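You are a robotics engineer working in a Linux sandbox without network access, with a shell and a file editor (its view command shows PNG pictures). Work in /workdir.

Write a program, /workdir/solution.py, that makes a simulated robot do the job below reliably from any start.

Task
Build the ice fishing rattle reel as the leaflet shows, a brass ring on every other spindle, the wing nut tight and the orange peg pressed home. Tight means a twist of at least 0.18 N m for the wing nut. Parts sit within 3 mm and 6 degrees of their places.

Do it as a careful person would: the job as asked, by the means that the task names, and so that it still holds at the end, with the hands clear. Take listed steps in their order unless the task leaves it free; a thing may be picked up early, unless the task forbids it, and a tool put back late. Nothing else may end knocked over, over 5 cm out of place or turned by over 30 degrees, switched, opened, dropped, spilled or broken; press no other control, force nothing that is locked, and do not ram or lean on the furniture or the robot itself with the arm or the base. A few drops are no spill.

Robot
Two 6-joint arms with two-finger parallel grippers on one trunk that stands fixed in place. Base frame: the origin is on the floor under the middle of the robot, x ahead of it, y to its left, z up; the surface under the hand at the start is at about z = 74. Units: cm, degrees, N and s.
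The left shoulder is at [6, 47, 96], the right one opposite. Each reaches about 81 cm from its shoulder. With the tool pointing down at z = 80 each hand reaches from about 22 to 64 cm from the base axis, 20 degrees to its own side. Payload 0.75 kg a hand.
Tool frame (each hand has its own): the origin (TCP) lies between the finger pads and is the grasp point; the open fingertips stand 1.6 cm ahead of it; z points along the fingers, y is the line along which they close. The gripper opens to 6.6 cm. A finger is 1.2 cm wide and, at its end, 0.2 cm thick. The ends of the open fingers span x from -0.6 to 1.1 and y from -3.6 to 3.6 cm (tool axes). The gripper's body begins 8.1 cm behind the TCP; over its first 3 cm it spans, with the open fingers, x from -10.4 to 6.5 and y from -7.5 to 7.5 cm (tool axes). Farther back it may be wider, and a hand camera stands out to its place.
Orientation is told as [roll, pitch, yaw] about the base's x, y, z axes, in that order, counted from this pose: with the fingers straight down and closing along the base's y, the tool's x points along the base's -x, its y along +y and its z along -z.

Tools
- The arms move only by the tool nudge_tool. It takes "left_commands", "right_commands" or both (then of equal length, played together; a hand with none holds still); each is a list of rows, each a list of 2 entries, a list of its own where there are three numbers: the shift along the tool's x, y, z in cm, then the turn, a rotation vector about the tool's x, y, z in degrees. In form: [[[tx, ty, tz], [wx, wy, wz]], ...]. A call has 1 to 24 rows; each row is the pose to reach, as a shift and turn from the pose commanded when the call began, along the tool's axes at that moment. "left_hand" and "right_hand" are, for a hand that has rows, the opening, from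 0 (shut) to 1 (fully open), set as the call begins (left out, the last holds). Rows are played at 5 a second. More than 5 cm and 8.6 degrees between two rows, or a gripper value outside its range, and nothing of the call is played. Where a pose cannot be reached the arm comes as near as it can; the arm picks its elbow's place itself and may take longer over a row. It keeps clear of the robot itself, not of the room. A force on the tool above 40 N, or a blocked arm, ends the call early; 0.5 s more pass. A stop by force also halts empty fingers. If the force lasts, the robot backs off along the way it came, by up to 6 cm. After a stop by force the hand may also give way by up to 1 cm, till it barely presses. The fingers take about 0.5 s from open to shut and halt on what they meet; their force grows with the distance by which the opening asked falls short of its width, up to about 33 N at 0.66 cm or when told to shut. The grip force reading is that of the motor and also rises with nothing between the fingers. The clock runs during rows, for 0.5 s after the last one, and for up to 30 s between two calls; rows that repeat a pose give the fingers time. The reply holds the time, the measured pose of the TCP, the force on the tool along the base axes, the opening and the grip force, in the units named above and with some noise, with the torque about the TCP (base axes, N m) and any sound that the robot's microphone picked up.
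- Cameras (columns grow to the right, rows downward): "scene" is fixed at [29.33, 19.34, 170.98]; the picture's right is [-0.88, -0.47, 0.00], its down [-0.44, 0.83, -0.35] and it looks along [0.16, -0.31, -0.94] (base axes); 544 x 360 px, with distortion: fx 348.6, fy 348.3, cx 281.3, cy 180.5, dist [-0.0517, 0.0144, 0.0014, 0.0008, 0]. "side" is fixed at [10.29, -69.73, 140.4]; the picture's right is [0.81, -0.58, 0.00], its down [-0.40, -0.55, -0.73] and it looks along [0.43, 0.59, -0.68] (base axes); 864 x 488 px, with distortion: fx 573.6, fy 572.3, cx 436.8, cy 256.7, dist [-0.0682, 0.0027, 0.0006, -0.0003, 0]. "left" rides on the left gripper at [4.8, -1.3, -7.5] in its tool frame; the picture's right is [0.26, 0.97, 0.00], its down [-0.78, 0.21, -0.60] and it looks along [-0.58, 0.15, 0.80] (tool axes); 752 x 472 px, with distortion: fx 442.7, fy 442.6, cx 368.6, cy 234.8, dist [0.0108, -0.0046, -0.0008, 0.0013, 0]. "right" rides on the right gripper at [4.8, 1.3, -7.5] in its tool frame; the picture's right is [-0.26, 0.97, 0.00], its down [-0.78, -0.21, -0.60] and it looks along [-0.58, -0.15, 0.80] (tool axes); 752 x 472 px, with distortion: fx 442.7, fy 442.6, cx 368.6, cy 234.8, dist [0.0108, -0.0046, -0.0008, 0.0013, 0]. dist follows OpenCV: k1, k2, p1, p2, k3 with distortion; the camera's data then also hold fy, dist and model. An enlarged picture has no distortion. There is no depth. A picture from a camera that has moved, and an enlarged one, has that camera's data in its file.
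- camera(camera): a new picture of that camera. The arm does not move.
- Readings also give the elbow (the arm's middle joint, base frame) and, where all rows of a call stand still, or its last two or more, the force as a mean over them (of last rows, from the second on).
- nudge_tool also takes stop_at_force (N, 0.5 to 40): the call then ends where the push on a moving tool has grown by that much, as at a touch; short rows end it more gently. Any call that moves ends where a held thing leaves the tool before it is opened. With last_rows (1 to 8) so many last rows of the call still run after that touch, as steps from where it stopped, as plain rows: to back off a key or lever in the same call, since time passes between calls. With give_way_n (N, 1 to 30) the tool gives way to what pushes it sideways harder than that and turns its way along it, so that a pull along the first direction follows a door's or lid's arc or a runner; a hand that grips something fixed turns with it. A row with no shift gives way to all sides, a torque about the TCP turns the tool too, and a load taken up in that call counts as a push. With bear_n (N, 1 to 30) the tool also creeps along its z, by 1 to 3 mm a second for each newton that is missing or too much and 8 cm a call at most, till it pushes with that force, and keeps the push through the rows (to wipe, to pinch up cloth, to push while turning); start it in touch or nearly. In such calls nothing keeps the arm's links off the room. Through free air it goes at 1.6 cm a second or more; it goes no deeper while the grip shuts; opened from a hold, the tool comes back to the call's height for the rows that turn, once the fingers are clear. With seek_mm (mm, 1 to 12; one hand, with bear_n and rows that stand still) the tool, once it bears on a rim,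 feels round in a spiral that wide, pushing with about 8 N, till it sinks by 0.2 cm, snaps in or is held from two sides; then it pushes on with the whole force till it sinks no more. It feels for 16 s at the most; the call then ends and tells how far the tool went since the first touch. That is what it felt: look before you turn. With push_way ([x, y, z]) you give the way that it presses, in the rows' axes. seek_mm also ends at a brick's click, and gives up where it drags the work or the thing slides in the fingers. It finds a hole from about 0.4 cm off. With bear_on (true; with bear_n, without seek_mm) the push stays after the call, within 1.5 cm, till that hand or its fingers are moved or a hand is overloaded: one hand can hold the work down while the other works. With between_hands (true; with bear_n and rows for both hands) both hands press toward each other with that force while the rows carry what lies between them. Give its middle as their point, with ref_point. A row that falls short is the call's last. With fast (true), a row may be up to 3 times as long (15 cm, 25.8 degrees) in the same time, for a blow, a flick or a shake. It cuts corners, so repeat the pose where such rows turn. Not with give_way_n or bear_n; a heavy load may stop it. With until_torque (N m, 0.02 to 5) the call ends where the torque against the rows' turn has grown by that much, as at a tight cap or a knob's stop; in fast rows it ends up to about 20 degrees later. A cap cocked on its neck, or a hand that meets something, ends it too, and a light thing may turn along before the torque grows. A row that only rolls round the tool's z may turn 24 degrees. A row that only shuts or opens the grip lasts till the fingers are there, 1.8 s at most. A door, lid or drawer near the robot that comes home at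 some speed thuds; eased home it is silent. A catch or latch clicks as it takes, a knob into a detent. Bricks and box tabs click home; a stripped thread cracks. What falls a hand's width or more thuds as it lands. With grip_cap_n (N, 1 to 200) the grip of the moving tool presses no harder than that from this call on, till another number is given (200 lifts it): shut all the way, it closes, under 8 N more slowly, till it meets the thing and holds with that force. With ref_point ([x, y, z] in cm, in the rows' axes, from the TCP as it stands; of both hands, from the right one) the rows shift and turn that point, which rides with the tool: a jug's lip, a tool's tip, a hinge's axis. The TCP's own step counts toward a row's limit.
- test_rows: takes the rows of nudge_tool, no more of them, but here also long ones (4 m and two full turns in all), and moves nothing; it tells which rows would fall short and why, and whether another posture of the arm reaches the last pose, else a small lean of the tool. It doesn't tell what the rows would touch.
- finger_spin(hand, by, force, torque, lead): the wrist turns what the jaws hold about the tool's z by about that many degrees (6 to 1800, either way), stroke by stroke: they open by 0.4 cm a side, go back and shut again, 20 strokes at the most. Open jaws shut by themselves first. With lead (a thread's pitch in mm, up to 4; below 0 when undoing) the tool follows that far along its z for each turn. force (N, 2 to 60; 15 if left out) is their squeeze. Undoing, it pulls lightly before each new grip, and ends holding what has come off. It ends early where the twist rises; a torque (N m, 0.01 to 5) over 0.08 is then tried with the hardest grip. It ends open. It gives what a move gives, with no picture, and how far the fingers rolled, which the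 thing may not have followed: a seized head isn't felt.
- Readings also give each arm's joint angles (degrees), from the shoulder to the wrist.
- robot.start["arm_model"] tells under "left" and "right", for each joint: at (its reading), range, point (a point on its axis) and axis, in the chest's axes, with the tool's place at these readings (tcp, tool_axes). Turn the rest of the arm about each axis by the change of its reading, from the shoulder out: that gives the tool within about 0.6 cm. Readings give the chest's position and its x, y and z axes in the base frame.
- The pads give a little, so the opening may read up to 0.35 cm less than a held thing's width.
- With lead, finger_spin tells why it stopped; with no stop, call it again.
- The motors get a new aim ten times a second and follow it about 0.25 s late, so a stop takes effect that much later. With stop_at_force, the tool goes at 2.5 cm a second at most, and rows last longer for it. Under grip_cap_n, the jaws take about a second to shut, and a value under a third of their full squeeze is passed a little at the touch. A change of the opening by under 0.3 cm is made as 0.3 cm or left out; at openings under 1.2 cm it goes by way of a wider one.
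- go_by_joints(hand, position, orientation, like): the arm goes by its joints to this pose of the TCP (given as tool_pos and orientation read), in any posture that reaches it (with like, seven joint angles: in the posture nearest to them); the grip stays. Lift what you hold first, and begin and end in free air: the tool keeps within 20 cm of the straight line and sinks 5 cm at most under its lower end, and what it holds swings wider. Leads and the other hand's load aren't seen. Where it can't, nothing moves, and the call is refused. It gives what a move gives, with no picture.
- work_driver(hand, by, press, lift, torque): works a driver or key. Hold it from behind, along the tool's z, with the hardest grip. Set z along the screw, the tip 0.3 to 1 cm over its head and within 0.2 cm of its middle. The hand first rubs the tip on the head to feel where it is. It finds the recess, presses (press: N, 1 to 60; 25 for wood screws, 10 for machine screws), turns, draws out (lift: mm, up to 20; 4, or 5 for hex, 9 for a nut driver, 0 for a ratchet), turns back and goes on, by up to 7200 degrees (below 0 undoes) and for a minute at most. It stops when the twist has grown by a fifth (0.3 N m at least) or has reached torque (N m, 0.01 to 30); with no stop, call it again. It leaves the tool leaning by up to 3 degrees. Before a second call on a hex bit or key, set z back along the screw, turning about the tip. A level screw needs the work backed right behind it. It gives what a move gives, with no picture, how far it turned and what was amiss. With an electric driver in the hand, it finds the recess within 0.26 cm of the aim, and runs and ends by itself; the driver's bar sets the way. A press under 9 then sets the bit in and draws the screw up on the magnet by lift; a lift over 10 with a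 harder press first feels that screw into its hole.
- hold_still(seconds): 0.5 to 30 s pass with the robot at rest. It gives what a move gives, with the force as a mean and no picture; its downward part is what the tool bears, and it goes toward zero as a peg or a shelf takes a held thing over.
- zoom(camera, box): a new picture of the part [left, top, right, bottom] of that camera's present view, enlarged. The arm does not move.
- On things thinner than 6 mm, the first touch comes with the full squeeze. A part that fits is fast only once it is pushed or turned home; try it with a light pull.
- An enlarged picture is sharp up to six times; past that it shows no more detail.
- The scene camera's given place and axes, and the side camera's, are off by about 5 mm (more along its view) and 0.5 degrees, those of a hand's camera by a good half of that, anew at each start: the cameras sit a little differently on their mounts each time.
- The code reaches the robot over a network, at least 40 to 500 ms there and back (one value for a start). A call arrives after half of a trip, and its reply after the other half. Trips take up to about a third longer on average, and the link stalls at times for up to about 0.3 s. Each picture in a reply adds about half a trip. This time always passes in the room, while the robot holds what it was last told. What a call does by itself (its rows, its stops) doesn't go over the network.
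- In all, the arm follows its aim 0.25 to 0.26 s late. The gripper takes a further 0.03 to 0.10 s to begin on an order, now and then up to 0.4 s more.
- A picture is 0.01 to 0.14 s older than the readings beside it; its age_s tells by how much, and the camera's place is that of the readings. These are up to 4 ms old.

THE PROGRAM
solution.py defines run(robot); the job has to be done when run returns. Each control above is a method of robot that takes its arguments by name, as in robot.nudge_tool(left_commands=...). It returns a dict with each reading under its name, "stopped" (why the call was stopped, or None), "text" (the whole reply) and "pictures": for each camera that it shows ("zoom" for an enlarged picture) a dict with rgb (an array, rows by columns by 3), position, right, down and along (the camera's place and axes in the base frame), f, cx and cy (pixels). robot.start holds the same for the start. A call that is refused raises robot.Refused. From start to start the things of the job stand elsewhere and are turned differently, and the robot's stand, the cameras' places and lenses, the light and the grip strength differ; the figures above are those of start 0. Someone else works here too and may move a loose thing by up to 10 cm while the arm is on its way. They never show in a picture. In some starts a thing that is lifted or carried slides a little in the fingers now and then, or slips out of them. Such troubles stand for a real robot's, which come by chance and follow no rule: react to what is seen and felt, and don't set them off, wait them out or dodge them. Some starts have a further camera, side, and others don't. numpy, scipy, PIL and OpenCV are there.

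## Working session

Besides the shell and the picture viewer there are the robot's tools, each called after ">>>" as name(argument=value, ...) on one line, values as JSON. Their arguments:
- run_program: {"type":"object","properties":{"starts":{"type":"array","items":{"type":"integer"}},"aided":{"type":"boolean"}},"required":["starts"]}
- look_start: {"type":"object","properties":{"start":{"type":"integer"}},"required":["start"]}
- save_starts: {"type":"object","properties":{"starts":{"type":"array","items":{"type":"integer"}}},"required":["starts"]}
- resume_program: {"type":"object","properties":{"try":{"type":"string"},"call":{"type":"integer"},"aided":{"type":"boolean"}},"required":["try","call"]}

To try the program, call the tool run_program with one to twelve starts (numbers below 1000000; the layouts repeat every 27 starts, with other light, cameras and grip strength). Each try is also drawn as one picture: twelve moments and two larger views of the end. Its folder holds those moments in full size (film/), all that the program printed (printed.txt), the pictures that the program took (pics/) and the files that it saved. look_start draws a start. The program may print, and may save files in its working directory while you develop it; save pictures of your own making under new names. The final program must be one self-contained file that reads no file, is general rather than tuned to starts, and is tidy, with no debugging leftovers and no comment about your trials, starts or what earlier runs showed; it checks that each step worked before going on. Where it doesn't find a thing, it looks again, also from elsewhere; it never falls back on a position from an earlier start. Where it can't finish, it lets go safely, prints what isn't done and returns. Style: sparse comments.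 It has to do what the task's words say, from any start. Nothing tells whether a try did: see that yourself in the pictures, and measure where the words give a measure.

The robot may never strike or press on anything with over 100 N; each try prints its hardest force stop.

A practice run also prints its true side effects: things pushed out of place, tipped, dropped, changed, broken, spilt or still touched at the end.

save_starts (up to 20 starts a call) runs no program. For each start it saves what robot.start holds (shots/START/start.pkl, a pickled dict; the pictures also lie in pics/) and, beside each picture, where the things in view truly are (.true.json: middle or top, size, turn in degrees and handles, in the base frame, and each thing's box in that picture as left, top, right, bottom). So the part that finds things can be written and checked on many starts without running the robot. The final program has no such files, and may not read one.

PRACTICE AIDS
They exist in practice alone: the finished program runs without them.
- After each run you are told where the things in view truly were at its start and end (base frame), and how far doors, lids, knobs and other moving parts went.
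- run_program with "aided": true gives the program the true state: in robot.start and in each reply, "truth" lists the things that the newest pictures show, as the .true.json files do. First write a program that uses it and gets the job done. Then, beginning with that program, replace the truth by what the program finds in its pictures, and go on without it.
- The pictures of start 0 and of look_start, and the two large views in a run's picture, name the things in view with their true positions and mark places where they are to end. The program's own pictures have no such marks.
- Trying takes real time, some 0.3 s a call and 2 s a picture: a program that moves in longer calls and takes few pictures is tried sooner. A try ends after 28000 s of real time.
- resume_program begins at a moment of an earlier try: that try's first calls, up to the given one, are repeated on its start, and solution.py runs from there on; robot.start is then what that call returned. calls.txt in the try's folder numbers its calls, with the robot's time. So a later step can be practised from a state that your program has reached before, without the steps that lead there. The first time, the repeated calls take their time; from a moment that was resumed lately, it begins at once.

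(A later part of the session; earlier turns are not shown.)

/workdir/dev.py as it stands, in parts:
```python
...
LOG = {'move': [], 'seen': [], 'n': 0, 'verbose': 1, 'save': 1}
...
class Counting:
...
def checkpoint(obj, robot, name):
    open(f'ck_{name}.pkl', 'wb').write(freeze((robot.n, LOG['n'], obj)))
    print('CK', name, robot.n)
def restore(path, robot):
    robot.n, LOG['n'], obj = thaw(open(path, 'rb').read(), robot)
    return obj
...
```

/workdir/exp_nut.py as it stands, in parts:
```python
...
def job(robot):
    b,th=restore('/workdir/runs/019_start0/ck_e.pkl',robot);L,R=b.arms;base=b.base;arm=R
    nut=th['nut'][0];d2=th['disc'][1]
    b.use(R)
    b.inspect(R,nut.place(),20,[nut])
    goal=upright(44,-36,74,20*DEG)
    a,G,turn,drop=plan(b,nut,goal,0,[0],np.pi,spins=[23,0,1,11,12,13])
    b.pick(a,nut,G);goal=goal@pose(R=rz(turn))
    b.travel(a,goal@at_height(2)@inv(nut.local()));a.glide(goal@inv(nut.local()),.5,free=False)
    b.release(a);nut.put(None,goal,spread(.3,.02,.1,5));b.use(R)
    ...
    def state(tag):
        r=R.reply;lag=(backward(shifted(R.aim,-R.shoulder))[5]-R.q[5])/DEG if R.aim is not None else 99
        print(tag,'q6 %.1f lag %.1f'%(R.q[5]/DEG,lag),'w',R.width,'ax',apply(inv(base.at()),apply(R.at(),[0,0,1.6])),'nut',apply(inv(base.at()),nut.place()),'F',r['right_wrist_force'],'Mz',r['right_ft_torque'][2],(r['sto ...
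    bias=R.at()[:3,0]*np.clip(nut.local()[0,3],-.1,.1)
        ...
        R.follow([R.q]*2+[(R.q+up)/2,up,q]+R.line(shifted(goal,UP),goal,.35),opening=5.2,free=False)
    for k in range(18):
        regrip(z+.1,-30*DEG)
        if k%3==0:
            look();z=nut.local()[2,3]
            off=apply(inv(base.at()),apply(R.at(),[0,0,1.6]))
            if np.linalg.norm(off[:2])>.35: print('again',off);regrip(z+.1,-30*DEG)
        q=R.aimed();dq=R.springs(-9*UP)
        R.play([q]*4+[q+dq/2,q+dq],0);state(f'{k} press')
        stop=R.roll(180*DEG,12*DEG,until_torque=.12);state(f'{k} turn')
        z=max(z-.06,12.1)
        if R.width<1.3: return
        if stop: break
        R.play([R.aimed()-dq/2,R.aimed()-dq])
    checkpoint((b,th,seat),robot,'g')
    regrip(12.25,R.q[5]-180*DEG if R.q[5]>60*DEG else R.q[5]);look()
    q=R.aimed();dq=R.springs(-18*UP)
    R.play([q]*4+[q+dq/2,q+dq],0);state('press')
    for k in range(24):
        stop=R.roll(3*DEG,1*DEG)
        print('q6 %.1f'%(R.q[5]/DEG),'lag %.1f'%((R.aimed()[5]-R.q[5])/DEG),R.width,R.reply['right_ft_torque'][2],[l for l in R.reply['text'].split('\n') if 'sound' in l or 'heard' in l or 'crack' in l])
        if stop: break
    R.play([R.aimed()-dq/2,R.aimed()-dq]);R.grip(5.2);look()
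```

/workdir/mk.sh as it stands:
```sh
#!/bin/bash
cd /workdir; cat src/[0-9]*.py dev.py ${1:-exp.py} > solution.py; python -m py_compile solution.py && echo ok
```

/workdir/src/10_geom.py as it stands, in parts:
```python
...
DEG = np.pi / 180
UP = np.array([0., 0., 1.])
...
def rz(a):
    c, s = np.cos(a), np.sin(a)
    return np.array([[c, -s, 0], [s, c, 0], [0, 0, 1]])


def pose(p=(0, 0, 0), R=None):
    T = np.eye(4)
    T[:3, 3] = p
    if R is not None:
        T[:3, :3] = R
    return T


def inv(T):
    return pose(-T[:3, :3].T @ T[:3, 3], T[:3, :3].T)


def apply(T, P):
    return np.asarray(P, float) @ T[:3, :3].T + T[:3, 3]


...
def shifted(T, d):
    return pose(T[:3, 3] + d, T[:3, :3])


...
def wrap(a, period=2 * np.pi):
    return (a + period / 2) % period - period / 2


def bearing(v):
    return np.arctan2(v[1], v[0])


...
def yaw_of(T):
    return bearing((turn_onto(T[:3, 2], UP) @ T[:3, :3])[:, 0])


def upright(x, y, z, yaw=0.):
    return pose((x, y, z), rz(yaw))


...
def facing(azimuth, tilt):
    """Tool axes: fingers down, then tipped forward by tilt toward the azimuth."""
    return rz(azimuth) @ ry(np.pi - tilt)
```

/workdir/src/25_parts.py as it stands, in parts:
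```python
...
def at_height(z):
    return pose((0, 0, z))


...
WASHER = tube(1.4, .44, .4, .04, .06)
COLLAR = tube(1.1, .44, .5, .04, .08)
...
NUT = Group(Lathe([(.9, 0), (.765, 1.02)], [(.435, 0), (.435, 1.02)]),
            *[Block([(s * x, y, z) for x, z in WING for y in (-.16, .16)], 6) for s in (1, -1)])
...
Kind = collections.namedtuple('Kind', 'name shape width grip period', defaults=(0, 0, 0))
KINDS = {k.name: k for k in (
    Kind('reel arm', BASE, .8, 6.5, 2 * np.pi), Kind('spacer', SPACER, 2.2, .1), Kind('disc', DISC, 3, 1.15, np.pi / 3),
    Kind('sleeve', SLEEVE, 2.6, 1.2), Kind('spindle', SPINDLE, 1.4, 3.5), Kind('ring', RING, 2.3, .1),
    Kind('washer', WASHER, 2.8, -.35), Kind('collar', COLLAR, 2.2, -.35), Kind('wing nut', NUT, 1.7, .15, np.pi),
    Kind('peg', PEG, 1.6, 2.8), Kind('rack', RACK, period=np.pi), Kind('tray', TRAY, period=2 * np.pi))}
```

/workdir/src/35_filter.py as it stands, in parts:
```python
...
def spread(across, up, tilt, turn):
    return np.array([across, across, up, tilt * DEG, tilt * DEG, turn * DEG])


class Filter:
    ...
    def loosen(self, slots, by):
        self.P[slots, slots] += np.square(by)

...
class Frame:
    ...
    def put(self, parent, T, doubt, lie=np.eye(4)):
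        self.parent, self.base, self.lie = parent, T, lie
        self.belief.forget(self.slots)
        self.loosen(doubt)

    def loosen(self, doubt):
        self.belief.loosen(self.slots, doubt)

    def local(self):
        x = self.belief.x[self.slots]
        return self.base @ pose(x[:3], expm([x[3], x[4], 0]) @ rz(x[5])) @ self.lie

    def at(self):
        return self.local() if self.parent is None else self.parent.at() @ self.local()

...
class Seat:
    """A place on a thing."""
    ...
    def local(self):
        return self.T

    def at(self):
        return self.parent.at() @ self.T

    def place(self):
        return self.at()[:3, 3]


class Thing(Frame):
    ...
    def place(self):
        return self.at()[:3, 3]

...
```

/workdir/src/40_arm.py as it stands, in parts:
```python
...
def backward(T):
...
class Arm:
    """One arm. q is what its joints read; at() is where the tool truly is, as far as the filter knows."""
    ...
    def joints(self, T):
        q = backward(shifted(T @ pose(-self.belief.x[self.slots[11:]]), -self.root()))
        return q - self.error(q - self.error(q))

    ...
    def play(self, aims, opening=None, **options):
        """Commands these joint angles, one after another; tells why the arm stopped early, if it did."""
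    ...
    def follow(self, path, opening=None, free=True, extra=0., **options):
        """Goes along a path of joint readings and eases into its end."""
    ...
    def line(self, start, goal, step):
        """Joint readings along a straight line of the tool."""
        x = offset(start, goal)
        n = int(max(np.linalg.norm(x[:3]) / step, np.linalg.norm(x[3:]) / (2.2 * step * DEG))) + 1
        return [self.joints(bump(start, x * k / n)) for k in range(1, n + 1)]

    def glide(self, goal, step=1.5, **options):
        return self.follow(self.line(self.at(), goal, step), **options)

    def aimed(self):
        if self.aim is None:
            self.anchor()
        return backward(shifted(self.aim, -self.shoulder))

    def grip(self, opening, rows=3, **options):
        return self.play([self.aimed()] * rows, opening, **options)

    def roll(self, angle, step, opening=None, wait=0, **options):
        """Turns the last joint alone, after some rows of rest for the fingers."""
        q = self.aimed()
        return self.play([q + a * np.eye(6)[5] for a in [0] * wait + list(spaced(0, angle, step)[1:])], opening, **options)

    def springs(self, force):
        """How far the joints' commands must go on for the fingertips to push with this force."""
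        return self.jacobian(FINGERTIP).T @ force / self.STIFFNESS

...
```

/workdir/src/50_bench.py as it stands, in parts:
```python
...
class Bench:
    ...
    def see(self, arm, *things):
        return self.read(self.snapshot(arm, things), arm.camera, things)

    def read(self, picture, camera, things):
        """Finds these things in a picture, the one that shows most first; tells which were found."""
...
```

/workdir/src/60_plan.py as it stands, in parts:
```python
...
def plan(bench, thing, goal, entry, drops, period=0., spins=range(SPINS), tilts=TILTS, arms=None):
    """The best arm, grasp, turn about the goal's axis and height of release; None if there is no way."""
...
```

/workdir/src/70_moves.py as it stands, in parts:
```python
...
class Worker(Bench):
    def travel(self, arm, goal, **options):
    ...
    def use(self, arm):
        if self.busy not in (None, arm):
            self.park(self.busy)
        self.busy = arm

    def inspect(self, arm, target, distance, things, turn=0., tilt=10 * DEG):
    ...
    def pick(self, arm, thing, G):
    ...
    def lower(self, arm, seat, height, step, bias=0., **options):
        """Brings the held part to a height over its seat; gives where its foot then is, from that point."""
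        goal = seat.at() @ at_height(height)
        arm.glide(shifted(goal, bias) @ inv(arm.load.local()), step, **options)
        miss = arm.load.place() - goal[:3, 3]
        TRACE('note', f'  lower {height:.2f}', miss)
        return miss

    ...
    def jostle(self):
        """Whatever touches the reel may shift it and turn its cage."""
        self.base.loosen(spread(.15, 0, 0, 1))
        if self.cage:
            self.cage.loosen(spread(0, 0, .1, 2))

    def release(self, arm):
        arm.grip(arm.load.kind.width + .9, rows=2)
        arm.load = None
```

>>> run_program(starts=[0,27,54,81,108,135])

```text
start 0: the program ran to its end; ended at 399 s after 176 calls; force stops 0; side effects: none; picture: runs/032_start0/film.png
truly, at the start (base frame, cm): reel arm middle [47.4, -9.6, 80.5], turned -82.0 degrees; nylon spacer middle [42.9, 7.4, 74.6], turned 10.0 degrees; reel disc middle [46.1, 21.3, 75.2], turned -91.0 degrees; reel disc middle [61.9, 16.7, 75.2], turned 3.0 degrees; hub sleeve middle [33.1, 9.2, 75.6], turned -179.0 degrees; cage spindle middle [55.8, -26.4, 78.5], turned -95.0 degrees; cage spindle middle [60.2, -26.8, 78.5], turned -95.0 degrees; cage spindle middle [55.5, -30.4, 78.5], turned -95.0 degrees; cage spindle middle [59.8, -30.8, 78.5], turned -95.0 degrees; cage spindle middle [55.1, -34.4, 78.5], turned -95.0 degrees; cage spindle middle [59.5, -34.8, 78.5], turned -95.0 degrees; rattle ring middle [59.5, -18.3, 74.6], turned 106.0 degrees; rattle ring middle [65.8, -13.3, 74.6], turned -169.0 degrees; rattle ring middle [64.9, -23.7, 74.6], turned 8.0 degrees; drag washer middle [36.2, -14.8, 76.2], turned -91.0 degrees; steel collar middle [36.2, -19.3, 76.2], turned -91.0 degrees
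truly, at the end (base frame, cm): reel arm middle [47.4, -9.6, 80.5], turned -82.0 degrees; nylon spacer middle [42.9, 7.4, 74.6], turned 10.0 degrees; reel disc middle [46.1, 21.3, 75.2], turned -91.0 degrees; reel disc middle [61.9, 16.7, 75.2], turned 3.0 degrees; hub sleeve middle [33.1, 9.2, 75.6], turned -179.0 degrees; cage spindle middle [55.8, -26.4, 78.5], turned -95.0 degrees; cage spindle middle [60.2, -26.8, 78.5], turned -95.0 degrees; cage spindle middle [55.5, -30.4, 78.5], turned -95.0 degrees; cage spindle middle [59.8, -30.8, 78.5], turned -95.0 degrees; cage spindle middle [55.1, -34.4, 78.5], turned -95.0 degrees; cage spindle middle [59.5, -34.8, 78.5], turned -95.0 degrees; rattle ring middle [59.7, -18.0, 74.6], turned 95.0 degrees; rattle ring middle [65.8, -13.3, 74.6], turned -169.0 degrees; rattle ring middle [64.9, -23.7, 74.6], turned 8.0 degrees; drag washer middle [36.2, -14.8, 76.2], turned -91.0 degrees; steel collar middle [36.2, -19.3, 76.2], turned -91.0 degrees
   STOPPED stopped in row 22 (right hand): the held thing left the tool; the commanded pose is now the measured one
boss 49 1.6 1.7 | True 1.6 1.65 | True 1.54 1.79 stopped in row 22 (r
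wing 78 0.25 2.3 | True 0.25 2.39 | True 0.25 2.41 | True 0.25 2.43 
boss 109 1.54 1.88 | True 1.54 1.83 | True 1.54 1.83 | True 1.54 1.83 
wing 143 0.25 2.35 | False 0.25 2.35 | False 0.25 2.35 | False 0.25 2.35 
ring 180 2.18 1.83 | True 2.18 1.77 | True 2.18 1.76 | True 2.18 1.76 
boss 216 1.54 1.91 | True 1.54 1.85 | True 1.54 1.83 | True 1.54 1.83 
wing 250 0.25 2.35 | False 0.25 2.35 | False 0.25 2.35 | False 0.25 2.35 
ring 287 2.16 1.84 | True 2.16 1.92 | True 2.16 1.91 | True 2.13 2.44 
boss 323 1.6 1.69 | True 1.6 1.67 | True 1.6 1.67 | True 1.51 1.91 
wing 356 0.25 2.3 | False 0.25 2.3 | False 0.25 2.3 | False 0.25 2.3 
ring 393 2.13 1.92 | True 2.13 2.1 | True 2.13 2.1 | True 2.13 2.1

start 27: the program ran to its end; ended at 335 s after 144 calls; force stops 0; side effects: none; picture: runs/032_start27/film.png
truly, at the start (base frame, cm): reel arm middle [47.4, -9.6, 80.5], turned -82.0 degrees; nylon spacer middle [42.9, 7.4, 74.6], turned 10.0 degrees; reel disc middle [46.1, 21.3, 75.2], turned -91.0 degrees; reel disc middle [61.9, 16.7, 75.2], turned 3.0 degrees; hub sleeve middle [33.1, 9.2, 75.6], turned -179.0 degrees; cage spindle middle [55.8, -26.4, 78.5], turned -95.0 degrees; cage spindle middle [60.2, -26.8, 78.5], turned -95.0 degrees; cage spindle middle [55.4, -30.4, 78.5], turned -95.0 degrees; cage spindle middle [59.8, -30.8, 78.5], turned -95.0 degrees; cage spindle middle [55.1, -34.4, 78.5], turned -95.0 degrees; cage spindle middle [59.5, -34.8, 78.5], turned -95.0 degrees; rattle ring middle [59.5, -18.3, 74.6], turned 106.0 degrees; rattle ring middle [65.8, -13.3, 74.6], turned -169.0 degrees; rattle ring middle [64.9, -23.7, 74.6], turned 8.0 degrees; drag washer middle [36.2, -14.8, 76.2], turned -91.0 degrees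; steel collar middle [36.2, -19.3, 76.2], turned -91.0 degrees
truly, at the end (base frame, cm): reel arm middle [47.4, -9.6, 80.5], turned -82.0 degrees; nylon spacer middle [42.9, 7.4, 74.6], turned 10.0 degrees; reel disc middle [46.1, 21.3, 75.2], turned -91.0 degrees; reel disc middle [61.9, 16.7, 75.2], turned 3.0 degrees; hub sleeve middle [33.1, 9.2, 75.6], turned -179.0 degrees; cage spindle middle [55.8, -26.4, 78.5], turned -95.0 degrees; cage spindle middle [60.2, -26.8, 78.5], turned -95.0 degrees; cage spindle middle [55.4, -30.4, 78.5], turned -95.0 degrees; cage spindle middle [59.8, -30.8, 78.5], turned -95.0 degrees; cage spindle middle [55.1, -34.4, 78.5], turned -95.0 degrees; cage spindle middle [59.5, -34.8, 78.5], turned -95.0 degrees; rattle ring middle [59.5, -18.4, 74.6], turned 96.0 degrees; rattle ring middle [65.8, -13.3, 74.6], turned -169.0 degrees; rattle ring middle [64.9, -23.7, 74.6], turned 8.0 degrees; drag washer middle [36.2, -14.8, 76.2], turned -91.0 degrees; steel collar middle [36.2, -19.3, 76.2], turned -91.0 degrees
boss 51 1.6 1.67 | False 1.43 1.67 | True 1.43 2.25 | True 1.43 2.25 
wing 86 0.24 2.56 | True 0.24 2.54 | True 0.24 2.51 | True 0.24 2.49 
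boss 119 1.57 1.76 | True 1.57 1.73 | True 1.57 1.73 | True 1.57 1.72 
wing 155 0.24 2.36 | False 0.24 2.36 | False 0.24 2.36 | False 0.24 2.36 
ring 193 2.18 1.88 | True 2.18 1.86 | True 2.18 1.86 | True 2.18 1.86 
   STOPPED stopped in row 4 (right hand): the held thing left the tool; the commanded pose is now the measured one
boss 212 1.55 1.86 stopped in row 4 (ri
wing 243 0.24 2.4 | False 0.24 2.4 | False 0.24 2.4 | False 0.24 2.4 
ring 280 2.17 1.93 | True 2.14 1.94 | True 2.14 1.94 | True 2.14 2.14 
lost
lost
ring 329 2.14 1.89 | True 2.14 1.89 | True 2.14 1.89 | True 2.14 1.89

start 54: the program ran to its end; ended at 332 s after 127 calls; force stops 0; side effects: none; picture: runs/032_start54/film.png
truly, at the start (base frame, cm): reel arm middle [47.4, -9.6, 80.5], turned -82.0 degrees; nylon spacer middle [42.9, 7.4, 74.6], turned 10.0 degrees; reel disc middle [46.1, 21.3, 75.2], turned -91.0 degrees; reel disc middle [61.9, 16.7, 75.2], turned 3.0 degrees; hub sleeve middle [33.1, 9.2, 75.6], turned -179.0 degrees; cage spindle middle [55.8, -26.4, 78.5], turned -95.0 degrees; cage spindle middle [60.2, -26.8, 78.5], turned -95.0 degrees; cage spindle middle [55.4, -30.4, 78.5], turned -95.0 degrees; cage spindle middle [59.8, -30.8, 78.5], turned -95.0 degrees; cage spindle middle [55.1, -34.4, 78.5], turned -95.0 degrees; cage spindle middle [59.5, -34.8, 78.5], turned -95.0 degrees; rattle ring middle [59.5, -18.3, 74.6], turned 106.0 degrees; rattle ring middle [65.8, -13.3, 74.6], turned -169.0 degrees; rattle ring middle [64.9, -23.7, 74.6], turned 8.0 degrees; drag washer middle [36.2, -14.8, 76.2], turned -91.0 degrees; steel collar middle [36.2, -19.3, 76.2], turned -91.0 degrees
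truly, at the end (base frame, cm): reel arm middle [47.4, -9.6, 80.5], turned -82.0 degrees; nylon spacer middle [42.9, 7.4, 74.6], turned 10.0 degrees; reel disc middle [46.1, 21.3, 75.2], turned -91.0 degrees; reel disc middle [61.9, 16.7, 75.2], turned 3.0 degrees; hub sleeve middle [33.1, 9.2, 75.6], turned -179.0 degrees; cage spindle middle [55.8, -26.4, 78.5], turned -95.0 degrees; cage spindle middle [60.2, -26.8, 78.5], turned -95.0 degrees; cage spindle middle [55.4, -30.4, 78.5], turned -95.0 degrees; cage spindle middle [59.8, -30.8, 78.5], turned -95.0 degrees; cage spindle middle [55.1, -34.4, 78.5], turned -95.0 degrees; cage spindle middle [59.5, -34.8, 78.5], turned -95.0 degrees; rattle ring middle [59.7, -18.3, 74.6], turned 106.0 degrees; rattle ring middle [65.8, -13.3, 74.6], turned -169.0 degrees; rattle ring middle [64.9, -23.7, 74.6], turned 8.0 degrees; drag washer middle [36.2, -14.8, 76.2], turned -91.0 degrees; steel collar middle [36.2, -19.3, 76.2], turned -91.0 degrees
boss 56 1.56 1.77 | True 1.56 1.77 | True 1.56 1.76 | True 1.56 1.75 
wing 96 0.24 2.31 | True 0.24 2.36 | True 0.24 2.38 | True 0.24 2.35 
boss 132 1.56 1.82 | True 1.56 1.82 | True 1.56 1.8 | True 1.56 1.8 
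wing 172 0.24 2.37 | True 0.24 2.47 | True 0.24 2.49 | True 0.24 2.52 
ring 214 2.16 1.91 | True 2.16 1.89 | True 2.16 1.89 | True 2.16 1.89 
lost
lost
ring 269 2.18 1.86 | True 2.18 1.85 | True 2.18 1.84 | True 2.18 1.84 
lost
lost
ring 324 2.18 1.85 | True 2.18 1.83 | True 2.18 1.83 | True 2.18 1.83

start 81: the program ran to its end; ended at 265 s after 114 calls; force stops 0; side effects: none; picture: runs/032_start81/film.png
truly, at the start (base frame, cm): reel arm middle [47.4, -9.6, 80.5], turned -82.0 degrees; nylon spacer middle [42.9, 7.4, 74.6], turned 10.0 degrees; reel disc middle [46.1, 21.3, 75.2], turned -91.0 degrees; reel disc middle [61.9, 16.7, 75.2], turned 3.0 degrees; hub sleeve middle [33.1, 9.2, 75.6], turned -179.0 degrees; cage spindle middle [55.8, -26.4, 78.5], turned -95.0 degrees; cage spindle middle [60.2, -26.8, 78.5], turned -95.0 degrees; cage spindle middle [55.4, -30.4, 78.5], turned -95.0 degrees; cage spindle middle [59.8, -30.8, 78.5], turned -95.0 degrees; cage spindle middle [55.1, -34.4, 78.5], turned -95.0 degrees; cage spindle middle [59.5, -34.8, 78.5], turned -95.0 degrees; rattle ring middle [59.5, -18.3, 74.6], turned 106.0 degrees; rattle ring middle [65.8, -13.3, 74.6], turned -169.0 degrees; rattle ring middle [64.9, -23.7, 74.6], turned 8.0 degrees; drag washer middle [36.2, -14.8, 76.2], turned -91.0 degrees; steel collar middle [36.2, -19.3, 76.2], turned -91.0 degrees
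truly, at the end (base frame, cm): reel arm middle [47.4, -9.6, 80.5], turned -82.0 degrees; nylon spacer middle [42.9, 7.4, 74.6], turned 10.0 degrees; reel disc middle [46.1, 21.3, 75.2], turned -91.0 degrees; reel disc middle [61.9, 16.7, 75.2], turned 3.0 degrees; hub sleeve middle [33.1, 9.2, 75.6], turned -179.0 degrees; cage spindle middle [55.8, -26.4, 78.5], turned -95.0 degrees; cage spindle middle [60.2, -26.8, 78.5], turned -95.0 degrees; cage spindle middle [55.4, -30.4, 78.5], turned -95.0 degrees; cage spindle middle [59.8, -30.8, 78.5], turned -95.0 degrees; cage spindle middle [55.1, -34.4, 78.5], turned -95.0 degrees; cage spindle middle [59.5, -34.8, 78.5], turned -95.0 degrees; rattle ring middle [59.7, -18.1, 74.6], turned 105.0 degrees; rattle ring middle [65.8, -13.3, 74.6], turned -169.0 degrees; rattle ring middle [64.9, -23.7, 74.6], turned 8.0 degrees; drag washer middle [36.2, -14.8, 76.2], turned -91.0 degrees; steel collar middle [36.2, -19.3, 76.2], turned -91.0 degrees
boss 51 1.56 1.77 | True 1.56 1.73 | True 1.56 1.72 | True 1.56 1.72 
wing 86 0.24 2.34 | False 0.24 2.34 | False 0.24 2.34 | False 0.24 2.34 
boss 119 1.56 1.81 | True 1.56 1.79 | True 1.56 1.79 | True 1.56 1.78 
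lost
ring 161 2.18 1.82 | True 2.18 1.78 | True 2.18 1.78 | True 2.18 1.78 
lost
lost
ring 210 2.18 1.84 | True 2.18 1.81 | True 2.18 1.8 | True 2.18 1.8 
lost
lost
ring 259 2.18 1.84 | True 2.18 1.8 | True 2.18 1.8 | True 2.18 1.8

start 108: the program ran to its end; ended at 284 s after 114 calls; force stops 0; side effects: none; picture: runs/032_start108/film.png
truly, at the start (base frame, cm): reel arm middle [47.4, -9.6, 80.5], turned -82.0 degrees; nylon spacer middle [42.9, 7.4, 74.6], turned 10.0 degrees; reel disc middle [46.1, 21.3, 75.2], turned -91.0 degrees; reel disc middle [61.9, 16.7, 75.2], turned 3.0 degrees; hub sleeve middle [33.1, 9.2, 75.6], turned -179.0 degrees; cage spindle middle [55.8, -26.4, 78.5], turned -95.0 degrees; cage spindle middle [60.2, -26.8, 78.5], turned -95.0 degrees; cage spindle middle [55.4, -30.4, 78.5], turned -95.0 degrees; cage spindle middle [59.8, -30.8, 78.5], turned -95.0 degrees; cage spindle middle [55.1, -34.4, 78.5], turned -95.0 degrees; cage spindle middle [59.5, -34.8, 78.5], turned -95.0 degrees; rattle ring middle [59.5, -18.3, 74.6], turned 106.0 degrees; rattle ring middle [65.8, -13.3, 74.6], turned -169.0 degrees; rattle ring middle [64.9, -23.7, 74.6], turned 8.0 degrees; drag washer middle [36.2, -14.8, 76.2], turned -91.0 degrees; steel collar middle [36.2, -19.3, 76.2], turned -91.0 degrees
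truly, at the end (base frame, cm): reel arm middle [47.4, -9.6, 80.5], turned -82.0 degrees; nylon spacer middle [42.9, 7.4, 74.6], turned 10.0 degrees; reel disc middle [46.1, 21.3, 75.2], turned -91.0 degrees; reel disc middle [61.9, 16.7, 75.2], turned 3.0 degrees; hub sleeve middle [33.1, 9.2, 75.6], turned -179.0 degrees; cage spindle middle [55.8, -26.4, 78.5], turned -95.0 degrees; cage spindle middle [60.2, -26.8, 78.5], turned -95.0 degrees; cage spindle middle [55.4, -30.4, 78.5], turned -95.0 degrees; cage spindle middle [59.8, -30.8, 78.5], turned -95.0 degrees; cage spindle middle [55.1, -34.4, 78.5], turned -95.0 degrees; cage spindle middle [59.5, -34.8, 78.5], turned -95.0 degrees; rattle ring middle [59.8, -18.0, 74.6], turned 105.0 degrees; rattle ring middle [65.8, -13.3, 74.6], turned -169.0 degrees; rattle ring middle [64.9, -23.7, 74.6], turned 8.0 degrees; drag washer middle [36.2, -14.8, 76.2], turned -91.0 degrees; steel collar middle [36.2, -19.3, 76.2], turned -91.0 degrees
boss 54 1.56 1.72 | True 1.56 1.7 | True 1.56 1.71 | True 1.56 1.71 
wing 91 0.24 2.28 | False 0.24 2.28 | False 0.24 2.28 | False 0.24 2.28 
boss 127 1.53 1.84 | True 1.53 1.85 | True 1.53 1.84 | True 1.53 1.83 
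lost
ring 172 2.18 1.78 | True 2.18 1.78 | True 2.18 1.78 | True 2.18 1.78 
lost
lost
ring 225 2.18 1.94 | True 2.18 1.94 | True 2.18 1.94 | True 2.18 1.94 
lost
lost
ring 277 2.18 1.78 | True 2.18 1.77 | True 2.18 1.76 | True 2.18 1.76

start 135: the program ran to its end; ended at 435 s after 179 calls; force stops 0; side effects: none; picture: runs/032_start135/film.png
truly, at the start (base frame, cm): reel arm middle [47.4, -9.6, 80.5], turned -82.0 degrees; nylon spacer middle [42.9, 7.4, 74.6], turned 10.0 degrees; reel disc middle [46.1, 21.3, 75.2], turned -91.0 degrees; reel disc middle [61.9, 16.7, 75.2], turned 3.0 degrees; hub sleeve middle [33.1, 9.2, 75.6], turned -179.0 degrees; cage spindle middle [55.8, -26.4, 78.5], turned -95.0 degrees; cage spindle middle [60.2, -26.8, 78.5], turned -95.0 degrees; cage spindle middle [55.4, -30.4, 78.5], turned -95.0 degrees; cage spindle middle [59.8, -30.8, 78.5], turned -95.0 degrees; cage spindle middle [55.1, -34.4, 78.5], turned -95.0 degrees; cage spindle middle [59.5, -34.8, 78.5], turned -95.0 degrees; rattle ring middle [59.5, -18.3, 74.6], turned 106.0 degrees; rattle ring middle [65.8, -13.3, 74.6], turned -169.0 degrees; rattle ring middle [64.9, -23.7, 74.6], turned 8.0 degrees; drag washer middle [36.2, -14.8, 76.2], turned -91.0 degrees; steel collar middle [36.2, -19.3, 76.2], turned -91.0 degrees
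truly, at the end (base frame, cm): reel arm middle [47.4, -9.6, 80.5], turned -82.0 degrees; nylon spacer middle [42.9, 7.4, 74.6], turned 10.0 degrees; reel disc middle [46.1, 21.3, 75.2], turned -91.0 degrees; reel disc middle [61.9, 16.7, 75.2], turned 3.0 degrees; hub sleeve middle [33.1, 9.2, 75.6], turned -179.0 degrees; cage spindle middle [55.8, -26.4, 78.5], turned -95.0 degrees; cage spindle middle [60.2, -26.8, 78.5], turned -95.0 degrees; cage spindle middle [55.4, -30.4, 78.5], turned -95.0 degrees; cage spindle middle [59.8, -30.8, 78.5], turned -95.0 degrees; cage spindle middle [55.1, -34.4, 78.5], turned -95.0 degrees; cage spindle middle [59.5, -34.8, 78.5], turned -95.0 degrees; rattle ring middle [59.6, -18.0, 74.6], turned 105.0 degrees; rattle ring middle [65.8, -13.3, 74.6], turned -169.0 degrees; rattle ring middle [64.9, -23.7, 74.6], turned 8.0 degrees; drag washer middle [36.2, -14.8, 76.2], turned -91.0 degrees; steel collar middle [36.2, -19.3, 76.2], turned -91.0 degrees
boss 52 1.58 1.72 | True 1.58 1.7 | True 1.58 1.71 | True 1.58 1.71 
wing 89 0.25 2.26 | True 0.25 2.06 | True 0.25 2.01 | True 0.25 1.99 
boss 123 1.55 1.77 | True 1.55 1.77 | True 1.55 1.77 | True 1.55 1.75 
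wing 160 0.25 2.43 | False 0.25 2.43 | True 0.25 2.42 | True 0.25 2.42 
ring 200 2.17 1.86 | True 2.17 1.8 | True 2.17 1.8 | True 2.17 1.79 
boss 238 1.52 1.89 | True 1.52 1.87 | True 1.52 1.87 | True 1.52 1.88 
wing 275 0.25 2.4 | True 0.25 2.42 | True 0.25 2.42 | True 0.25 2.43 
ring 314 2.17 1.92 | True 2.17 1.87 | True 2.17 1.87 | True 2.17 1.87 
boss 353 1.52 1.88 | True 1.52 1.88 | True 1.52 1.87 | True 1.52 1.87 
wing 389 0.25 2.47 | True 0.25 2.25 | True 0.25 2.36 | True 0.25 2.4 
ring 429 2.17 1.89 | True 2.17 1.86 | True 2.17 1.85 | True 2.17 1.85
```

```bash
cd /workdir
python - <<'E'
s=open('src/25_parts.py').read()
s=s.replace("Kind('washer', WASHER, 2.8, -.35), Kind('collar', COLLAR, 2.2, -.35), Kind('wing nut', NUT, 1.7, .15, np.pi)","Kind('washer', WASHER, 2.8, -.55), Kind('collar', COLLAR, 2.2, -.55), Kind('wing nut', NUT, 3.9, .15, np.pi)")
open('src/25_parts.py','w').write(s)
E
cat > exp.py <<'E'
def run(robot):
    try: job(Counting(robot))
    except Trouble as e: print('TROUBLE',e)
    finally: pickle.dump(LOG,open('log.pkl','wb'))
def job(robot):
    b,th=restore('/workdir/runs/019_start0/ck_e.pkl',robot);L,R=b.arms;base=b.base;arm=R
    nut=th['nut'][0];d2=th['disc'][1]
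    b.use(R)
    b.inspect(R,nut.place(),20,[nut])
    p=plan(b,nut,base.at()@at_height(12.85),.15,[0],0,spins=[6,18],arms=[R])
    if p is None:
        goal=upright(44,-36,74,110*DEG);nut.kind=nut.kind._replace(width=1.7)
        a,G,turn,drop=plan(b,nut,goal,0,[0],2*np.pi,spins=[23,0,1,11,12,13])
        b.pick(a,nut,G);goal=goal@pose(R=rz(turn))
        b.travel(a,goal@at_height(2)@inv(nut.local()));a.glide(goal@inv(nut.local()),.5,free=False)
        b.release(a);nut.put(None,goal,spread(.3,.02,.1,5));nut.kind=KINDS['wing nut']
        p=plan(b,nut,base.at()@at_height(12.85),.15,[0],0,spins=[6,18],arms=[R])
    _,G,turn,drop=p
    b.pick(R,nut,G)
    seat=Seat(base,pose(12.85*UP,rz(turn)))
    b.travel(R,seat.at()@at_height(2.6)@inv(nut.local()))
    def state(tag):
        r=R.reply;lag=(backward(shifted(R.aim,-R.shoulder))[5]-R.q[5])/DEG if R.aim is not None else 99
        print(tag,'q6 %.1f lag %.1f'%(R.q[5]/DEG,lag),'w',R.width,'ax',apply(inv(base.at()),apply(R.at(),[0,0,1.6])),'Fz',r['right_wrist_force'][2],'Mz',r['right_ft_torque'][2],(r['stopped'] or '')[:60],*[l for l in r['text'].split('\n') if 'sound' in l or 'heard' in l])
    def look(held=False):
        b.jostle();base.loosen(spread(.2,0,0,4));b.cage.loosen(spread(0,0,0,6));nut.loosen(spread(.02,.15,1,8) if not held else spread(.1,.2,3,3));b.see(R,base,d2,nut)
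        N=inv(base.at())@nut.at()
        print('  nut',N[:3,3],N[:2,2]/DEG,'wings',round(wrap(yaw_of(nut.at())-bearing(R.at()[:3,1]),np.pi)/DEG),'base',base.place(),round(yaw_of(base.at())/DEG,1))
        return N
    for attempt in range(3):
        look(True)
        m=b.lower(R,seat,.7,.5)
        b.lower(R,seat,-.15-.5*m[2],.3,-.5*m*[1,1,0],free=False)
        state('down')
        N=look(True)
        if np.linalg.norm(N[:2,3])<.1 and N[2,3]<13: break
        b.lower(R,seat,1.6,.5,free=False)
    else: return
    R.grip(6.6);R.load=None
    nut.put(base,upright(0,0,12.85,yaw_of(N)),spread(.02,.1,1,3))
    R.glide(shifted(R.at(),3*UP));look()
    def regrip(z,q6,roll=True):
        p=apply(base.at(),z*UP)
        goal=pose(p+1.6*UP,facing(yaw_of(nut.at())+np.pi/2,0))
        q=R.joints(goal);q[5]=q6+wrap(q[5]-q6,np.pi);hi=R.joints(shifted(R.at(q),.8*UP))
        R.follow([np.r_[hi[:5],R.q[5]],hi]+R.line(R.at(hi),R.at(q),.4),opening=6.6,free=False)
    for k in range(18):
        regrip(12.1,-80*DEG)
        if k%3==0:
            look()
            off=apply(inv(base.at()),apply(R.at(),[0,0,1.6]))
            if np.linalg.norm(off[:2])>.35: print('again',off);regrip(12.1,-80*DEG)
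        q=R.aimed();dq=R.springs(-9*UP);q0=R.q[5]
        R.play([q]*4+[q+dq/2,q+dq],0);state(f'{k} press')
        if R.width<3.4: return
        stop=R.roll(min(180*DEG,168*DEG-q0),12*DEG,until_torque=.14);state(f'{k} turn')
        nut.put(base,nut.local()@pose(-.06*UP,rz(q0-R.q[5])),spread(.02,.1,1,4))
        if stop: break
        R.play([R.aimed()-dq/2,R.aimed()-dq])
    R.grip(6.6);look()
    checkpoint((b,th,seat),robot,'g')
    regrip(12.1,-80*DEG)
    q=R.aimed();dq=R.springs(-22*UP)
    R.play([q]*4+[q+dq/2,q+dq],0);state('press')
    for k in range(20):
        stop=R.roll((1.5 if k<6 else 4)*DEG,1*DEG)
        print('q6 %.1f'%(R.q[5]/DEG),'lag %.1f'%((R.aimed()[5]-R.q[5])/DEG),R.width,R.reply['right_ft_torque'][2],*[l for l in R.reply['text'].split('\n') if 'sound' in l or 'heard' in l or 'crack' in l])
        if stop: break
    R.roll(-2*DEG,2*DEG);R.play([R.aimed()-dq/2,R.aimed()-dq]);R.grip(6.6);nut.loosen(spread(0,0,0,30));base.loosen(spread(0,0,0,30));look()
E
./mk.sh
```

```text
ok
```

>>> resume_program(try="019_start0", call=254)

```text
start 0: the program ran to its end; ended at 580 s after 28 calls; force stops 0; side effects: rr disc1 is still touched; rr nut is still touched; picture: runs/033_start0/film.png
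truly, at the start (base frame, cm): reel arm middle [47.4, -9.6, 80.5], turned -82.0 degrees; nylon spacer middle [42.9, 7.4, 74.6], turned 10.0 degrees; reel disc middle [46.1, 21.3, 75.2], turned -91.0 degrees; reel disc middle [61.9, 16.7, 75.2], turned 3.0 degrees; hub sleeve middle [33.1, 9.2, 75.6], turned -179.0 degrees; cage spindle middle [55.8, -26.4, 78.5], turned -95.0 degrees; cage spindle middle [60.2, -26.8, 78.5], turned -95.0 degrees; cage spindle middle [55.5, -30.4, 78.5], turned -95.0 degrees; cage spindle middle [59.8, -30.8, 78.5], turned -95.0 degrees; cage spindle middle [55.1, -34.4, 78.5], turned -95.0 degrees; cage spindle middle [59.5, -34.8, 78.5], turned -95.0 degrees; rattle ring middle [59.5, -18.3, 74.6], turned 106.0 degrees; rattle ring middle [65.8, -13.3, 74.6], turned -169.0 degrees; rattle ring middle [64.9, -23.7, 74.6], turned 8.0 degrees; drag washer middle [36.2, -14.8, 76.2], turned -91.0 degrees; steel collar middle [36.2, -19.3, 76.2], turned -91.0 degrees
truly, at the end (base frame, cm): reel arm middle [46.6, -12.6, 80.5], turned -89.0 degrees; reel disc middle [46.6, -6.8, 78.4], turned -36.0 degrees; reel disc middle [46.6, -6.8, 84.0], turned 25.0 degrees; cage spindle middle [50.1, -9.3, 80.5], turned -22.0 degrees; cage spindle middle [50.6, -5.0, 80.5], turned -80.0 degrees; cage spindle middle [47.0, -2.4, 80.5], turned -21.0 degrees; cage spindle middle [43.0, -4.2, 80.5], turned -81.0 degrees; cage spindle middle [42.6, -8.6, 80.5], turned -47.0 degrees; cage spindle middle [46.1, -11.2, 80.5], turned -67.0 degrees; rattle ring middle [50.1, -9.2, 78.8], turned -155.0 degrees; rattle ring middle [42.6, -8.7, 78.8], turned -5.0 degrees; drag washer middle [46.6, -6.8, 85.4], turned -105.0 degrees; steel collar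 middle [46.5, -6.8, 85.8], turned -119.0 degrees; wing nut middle [46.6, -6.7, 87.8], turned 130.0 degrees; line guide peg middle [33.9, -40.5, 74.8], turned 137.0 degrees; parts board middle [36.2, -19.8, 75.4], turned -91.0 degrees
PLAN wing nut [35.83 -6.53 74.  ] None
PLAN wing nut [35.83 -6.53 74.  ] right tilt 20 k 1 j 1 drop 0 costs 0.16 0.56
  [57] seen wing nut share 0.64 odd 2.0 [-0.01 -0.03  0.02] [-0.01 -0.   -0.2 ]
  gripped wing nut 1.54 [-0.04  0.03  0.01]
PLAN wing nut [ 44. -36.  74.] right tilt 10 k 18 j 9 drop 0 costs 0.28 0.00
  gripped wing nut 3.7 [ 0.12 -0.11 -0.05]
  [59] seen reel arm share 0.52 odd 4.7 [-0.02  0.01  0.  ] [-0.01 -0.02 -0.  ]
  nut [-0.04 -0.18 15.45] [-0.37 -0.24] wings 0 base [46.2 -6.7 74. ] -96.3
  lower 0.70 [-0.02 -0.09 -0.33]
  lower 0.02 [-0.04  0.02  0.05]
down q6 8.5 lag 0.2 w 3.7 ax [-0.17  0.09 13.23] Fz 2.3 Mz 0.01 
  nut [-0.07  0.01 12.95] [ 2.24 -1.64] wings 0 base [46.19 -6.67 74.  ] -96.3
  nut [-0.01 -0.   12.87] [-0.5   0.12] wings 0 base [46.15 -6.67 74.  ] -96.3
  nut [-0.02 -0.   12.87] [-0.24  0.19] wings 0 base [46.14 -6.68 74.  ] -96.3
0 press q6 8.0 lag -0.1 w 2.83 ax [ 0.17 -0.1  10.8 ] Fz 11.3 Mz -0.03
```

```bash
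cd /workdir && python - <<'E'
s=open('exp.py').read()
a=s.index("    p=plan(b,nut,base.at()"); b=s.index("    _,G,turn,drop=p")
s=s[:a]+"    nut.kind=nut.kind._replace(width=1.7)\n    p=plan(b,nut,base.at()@at_height(12.85),.15,[0],0,spins=[23,0,1,11,12,13],arms=[R])\n"+s[b:]
s=s.replace("b.see(R,base,d2,nut)","b.see(R,d2,nut)").replace("base.loosen(spread(.2,0,0,4));","base.loosen(spread(.2,0,0,0));")
s=s.replace("facing(yaw_of(nut.at())+np.pi/2,0)","facing(yaw_of(nut.at()),0)").replace("opening=6.6,free","opening=5.6,free")
s=s.replace("q[5]=q6+wrap(q[5]-q6,np.pi)","q[5]=q6+wrap(q[5]-q6,np.pi) if roll else q6")
a=s.index("    for k in range(18):"); b=s.index("    q=R.aimed();dq=R.springs(-22")
s=s[:a]+'''    for k in range(18):
        regrip(nut.local()[2,3]+.17,-110*DEG)
        if k%3==0:
            look()
            off=apply(inv(base.at()),apply(R.at(),[0,0,1.6]))
            if np.linalg.norm(off[:2])>.35: print('again',off);regrip(nut.local()[2,3]+.17,-110*DEG)
        q=R.aimed();dq=R.springs(-9*UP);q0=R.q[5]
        R.play([q]*4+[q+dq/2,q+dq],0);state(f'{k} press')
        if not 1.3<R.width<1.8: return
        stop=R.roll(180*DEG,12*DEG,until_torque=.14);state(f'{k} turn')
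        nut.put(base,upright(0,0,max(12.1,nut.local()[2,3]-.06),yaw_of(nut.local())+q0-R.q[5]),spread(.02,.1,1,6))
        if stop: break
        R.play([R.aimed()-dq/2,R.aimed()-dq])
    R.grip(5.6);look()
    checkpoint((b,th,seat),robot,'g')
    regrip(12.3,-80*DEG)
'''+s[b:]
s=s.replace("R.roll((1.5 if k<6 else 4)*DEG,1*DEG)","R.roll(4*DEG,1*DEG)").replace("for k in range(20):","for k in range(24):")
s=s.replace("nut.loosen(spread(0,0,0,30));base.loosen(spread(0,0,0,30));look()","nut.loosen(spread(0,0,0,30));look()")
open('exp.py','w').write(s)
E
./mk.sh
```

```text
ok
```

>>> resume_program(try="019_start0", call=254)

```text
start 0: the program ran to its end; ended at 595 s after 35 calls; force stops 0; side effects: rr nut is still touched; picture: runs/034_start0/film.png
truly, at the start (base frame, cm): reel arm middle [47.4, -9.6, 80.5], turned -82.0 degrees; nylon spacer middle [42.9, 7.4, 74.6], turned 10.0 degrees; reel disc middle [46.1, 21.3, 75.2], turned -91.0 degrees; reel disc middle [61.9, 16.7, 75.2], turned 3.0 degrees; hub sleeve middle [33.1, 9.2, 75.6], turned -179.0 degrees; cage spindle middle [55.8, -26.4, 78.5], turned -95.0 degrees; cage spindle middle [60.2, -26.8, 78.5], turned -95.0 degrees; cage spindle middle [55.5, -30.4, 78.5], turned -95.0 degrees; cage spindle middle [59.8, -30.8, 78.5], turned -95.0 degrees; cage spindle middle [55.1, -34.4, 78.5], turned -95.0 degrees; cage spindle middle [59.5, -34.8, 78.5], turned -95.0 degrees; rattle ring middle [59.5, -18.3, 74.6], turned 106.0 degrees; rattle ring middle [65.8, -13.3, 74.6], turned -169.0 degrees; rattle ring middle [64.9, -23.7, 74.6], turned 8.0 degrees; drag washer middle [36.2, -14.8, 76.2], turned -91.0 degrees; steel collar middle [36.2, -19.3, 76.2], turned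 -91.0 degrees
truly, at the end (base frame, cm): reel arm middle [46.7, -12.6, 80.5], turned -89.0 degrees; reel disc middle [46.7, -6.8, 78.4], turned -36.0 degrees; reel disc middle [46.7, -6.8, 84.0], turned 24.0 degrees; cage spindle middle [50.3, -9.4, 80.5], turned -25.0 degrees; cage spindle middle [47.2, -2.4, 80.5], turned -23.0 degrees; cage spindle middle [43.1, -4.1, 80.5], turned -80.0 degrees; cage spindle middle [42.7, -8.6, 80.5], turned -48.0 degrees; cage spindle middle [46.3, -11.1, 80.5], turned -71.0 degrees; rattle ring middle [50.4, -9.4, 78.8], turned -156.0 degrees; rattle ring middle [42.8, -8.7, 78.8], turned -6.0 degrees; drag washer middle [46.7, -6.8, 85.4], turned -108.0 degrees; steel collar middle [46.7, -6.8, 85.8], turned -119.0 degrees; wing nut middle [46.7, -6.7, 87.6], turned 51.0 degrees; line guide peg middle [33.9, -40.5, 74.8], turned 137.0 degrees; parts board middle [36.2, -19.8, 75.4], turned -91.0 degrees; spindle stand middle [57.7, -30.4, 75.1], turned -94.0 degrees
PLAN wing nut [35.82 -6.52 74.  ] right tilt 20 k 1 j 9 drop 0 costs 0.16 0.00
  [57] seen wing nut share 0.68 odd 2.0 [-0.02 -0.03  0.02] [-0.02 -0.   -0.03]
  gripped wing nut 1.54 [-0.01  0.06  0.02]
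  nut [ 0.04 -0.01 15.56] [-0.64 -0.26] wings 76 base [46.19 -6.7  74.  ] -89.5
  lower 0.70 [0.02 0.02 0.16]
  lower -0.23 [0.03 0.   0.27]
down q6 1.7 lag 0.1 w 1.54 ax [-0.25  0.27 13.24] Fz 8.6 Mz 0.02 
  nut [ 0.02 -0.04 12.89] [-0.86  0.1 ] wings 76 base [46.27 -6.63 74.  ] -89.5
  nut [-0.01 -0.   12.87] [-0.17 -0.08] wings 76 base [46.28 -6.62 74.  ] -89.5
  nut [-0.01 -0.01 12.9 ] [-0.02 -0.24] wings 89 base [46.24 -6.63 74.  ] -89.5
0 press q6 -163.9 lag 0.0 w 1.65 ax [ 0.07  0.22 12.41] Fz 17.4 Mz -0.01 
0 turn q6 15.4 lag 0.7 w 1.62 ax [ 0.14 -0.15 12.04] Fz 12.7 Mz 0.06 
1 press q6 -164.5 lag 0.1 w 1.62 ax [ 0.12  0.19 12.79] Fz 17.9 Mz 0.01 
1 turn q6 15.2 lag 0.5 w 1.6 ax [ 0.09 -0.09 12.71] Fz 18.4 Mz 0.04 
2 press q6 -164.8 lag -0.1 w 1.62 ax [ 0.11  0.21 12.49] Fz 15.4 Mz -0.02 
2 turn q6 14.6 lag 0.5 w 1.6 ax [ 0.12 -0.09 12.17] Fz 17.6 Mz -0.01 
  nut [-0.01 -0.01 12.72] [ 0.05 -0.06] wings -75 base [46.23 -6.64 74.  ] -88.9
3 press q6 -165.4 lag 0.0 w 1.62 ax [ 0.13  0.16 12.48] Fz 15.5 Mz 0.08 
3 turn q6 14.2 lag 0.5 w 1.62 ax [ 0.08 -0.09 12.3 ] Fz 17.6 Mz 0.04 
4 press q6 175.3 lag 3.6 w 0.0 ax [ 0.47  0.18 13.67] Fz 4.5 Mz 0.0
```

```bash
cd /workdir && python - <<'E'
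s=open('exp.py').read()
a=s.index("    def regrip("); b=s.index("    q=R.aimed();dq=R.springs(-22")
s=s[:a]+'''    bias=np.zeros(3)
    def regrip():
        p=apply(base.at(),(nut.local()[2,3]+.35)*UP)
        for attempt in range(3):
            goal=pose(p+bias+1.6*UP,facing(yaw_of(nut.at()),0))
            q=R.joints(goal);q[5]=wrap(q[5]+75*DEG,np.pi)-75*DEG;hi=R.joints(shifted(R.at(q),UP))
            R.follow([np.r_[hi[:5],R.q[5]],hi]+R.line(R.at(hi),R.at(q),.4),opening=5.6)
            miss=apply(R.at(),[0,0,1.6])-p;bias[:]-=.5*miss
            print('     land',miss)
            if abs(miss[2])<.3 and np.linalg.norm(miss[:2])<.35: break
    for k in range(18):
        if k%3==0 and k: R.grip(5.6,rows=2);look()
        regrip()
        q=R.aimed();dq=R.springs(-8*UP);q0=R.q[5]
        R.play([q]*4+[q+dq/2,q+dq],0);state(f'{k} press')
        if not 1.3<R.width<1.8: return
        stop=R.roll(100*DEG-q0,12*DEG,until_torque=.14);state(f'{k} turn')
        nut.put(base,upright(0,0,max(12.1,nut.local()[2,3]-.06*(R.q[5]-q0)/np.pi),yaw_of(nut.local())+q0-R.q[5]),spread(.02,.1,1,6))
        if stop: break
        R.play([R.aimed()-dq/2,R.aimed()-dq])
    R.grip(5.6);look()
    checkpoint((b,th,seat),robot,'g')
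    regrip()
'''+s[b:]
open('exp.py','w').write(s)
E
./mk.sh
```

```text
ok
```

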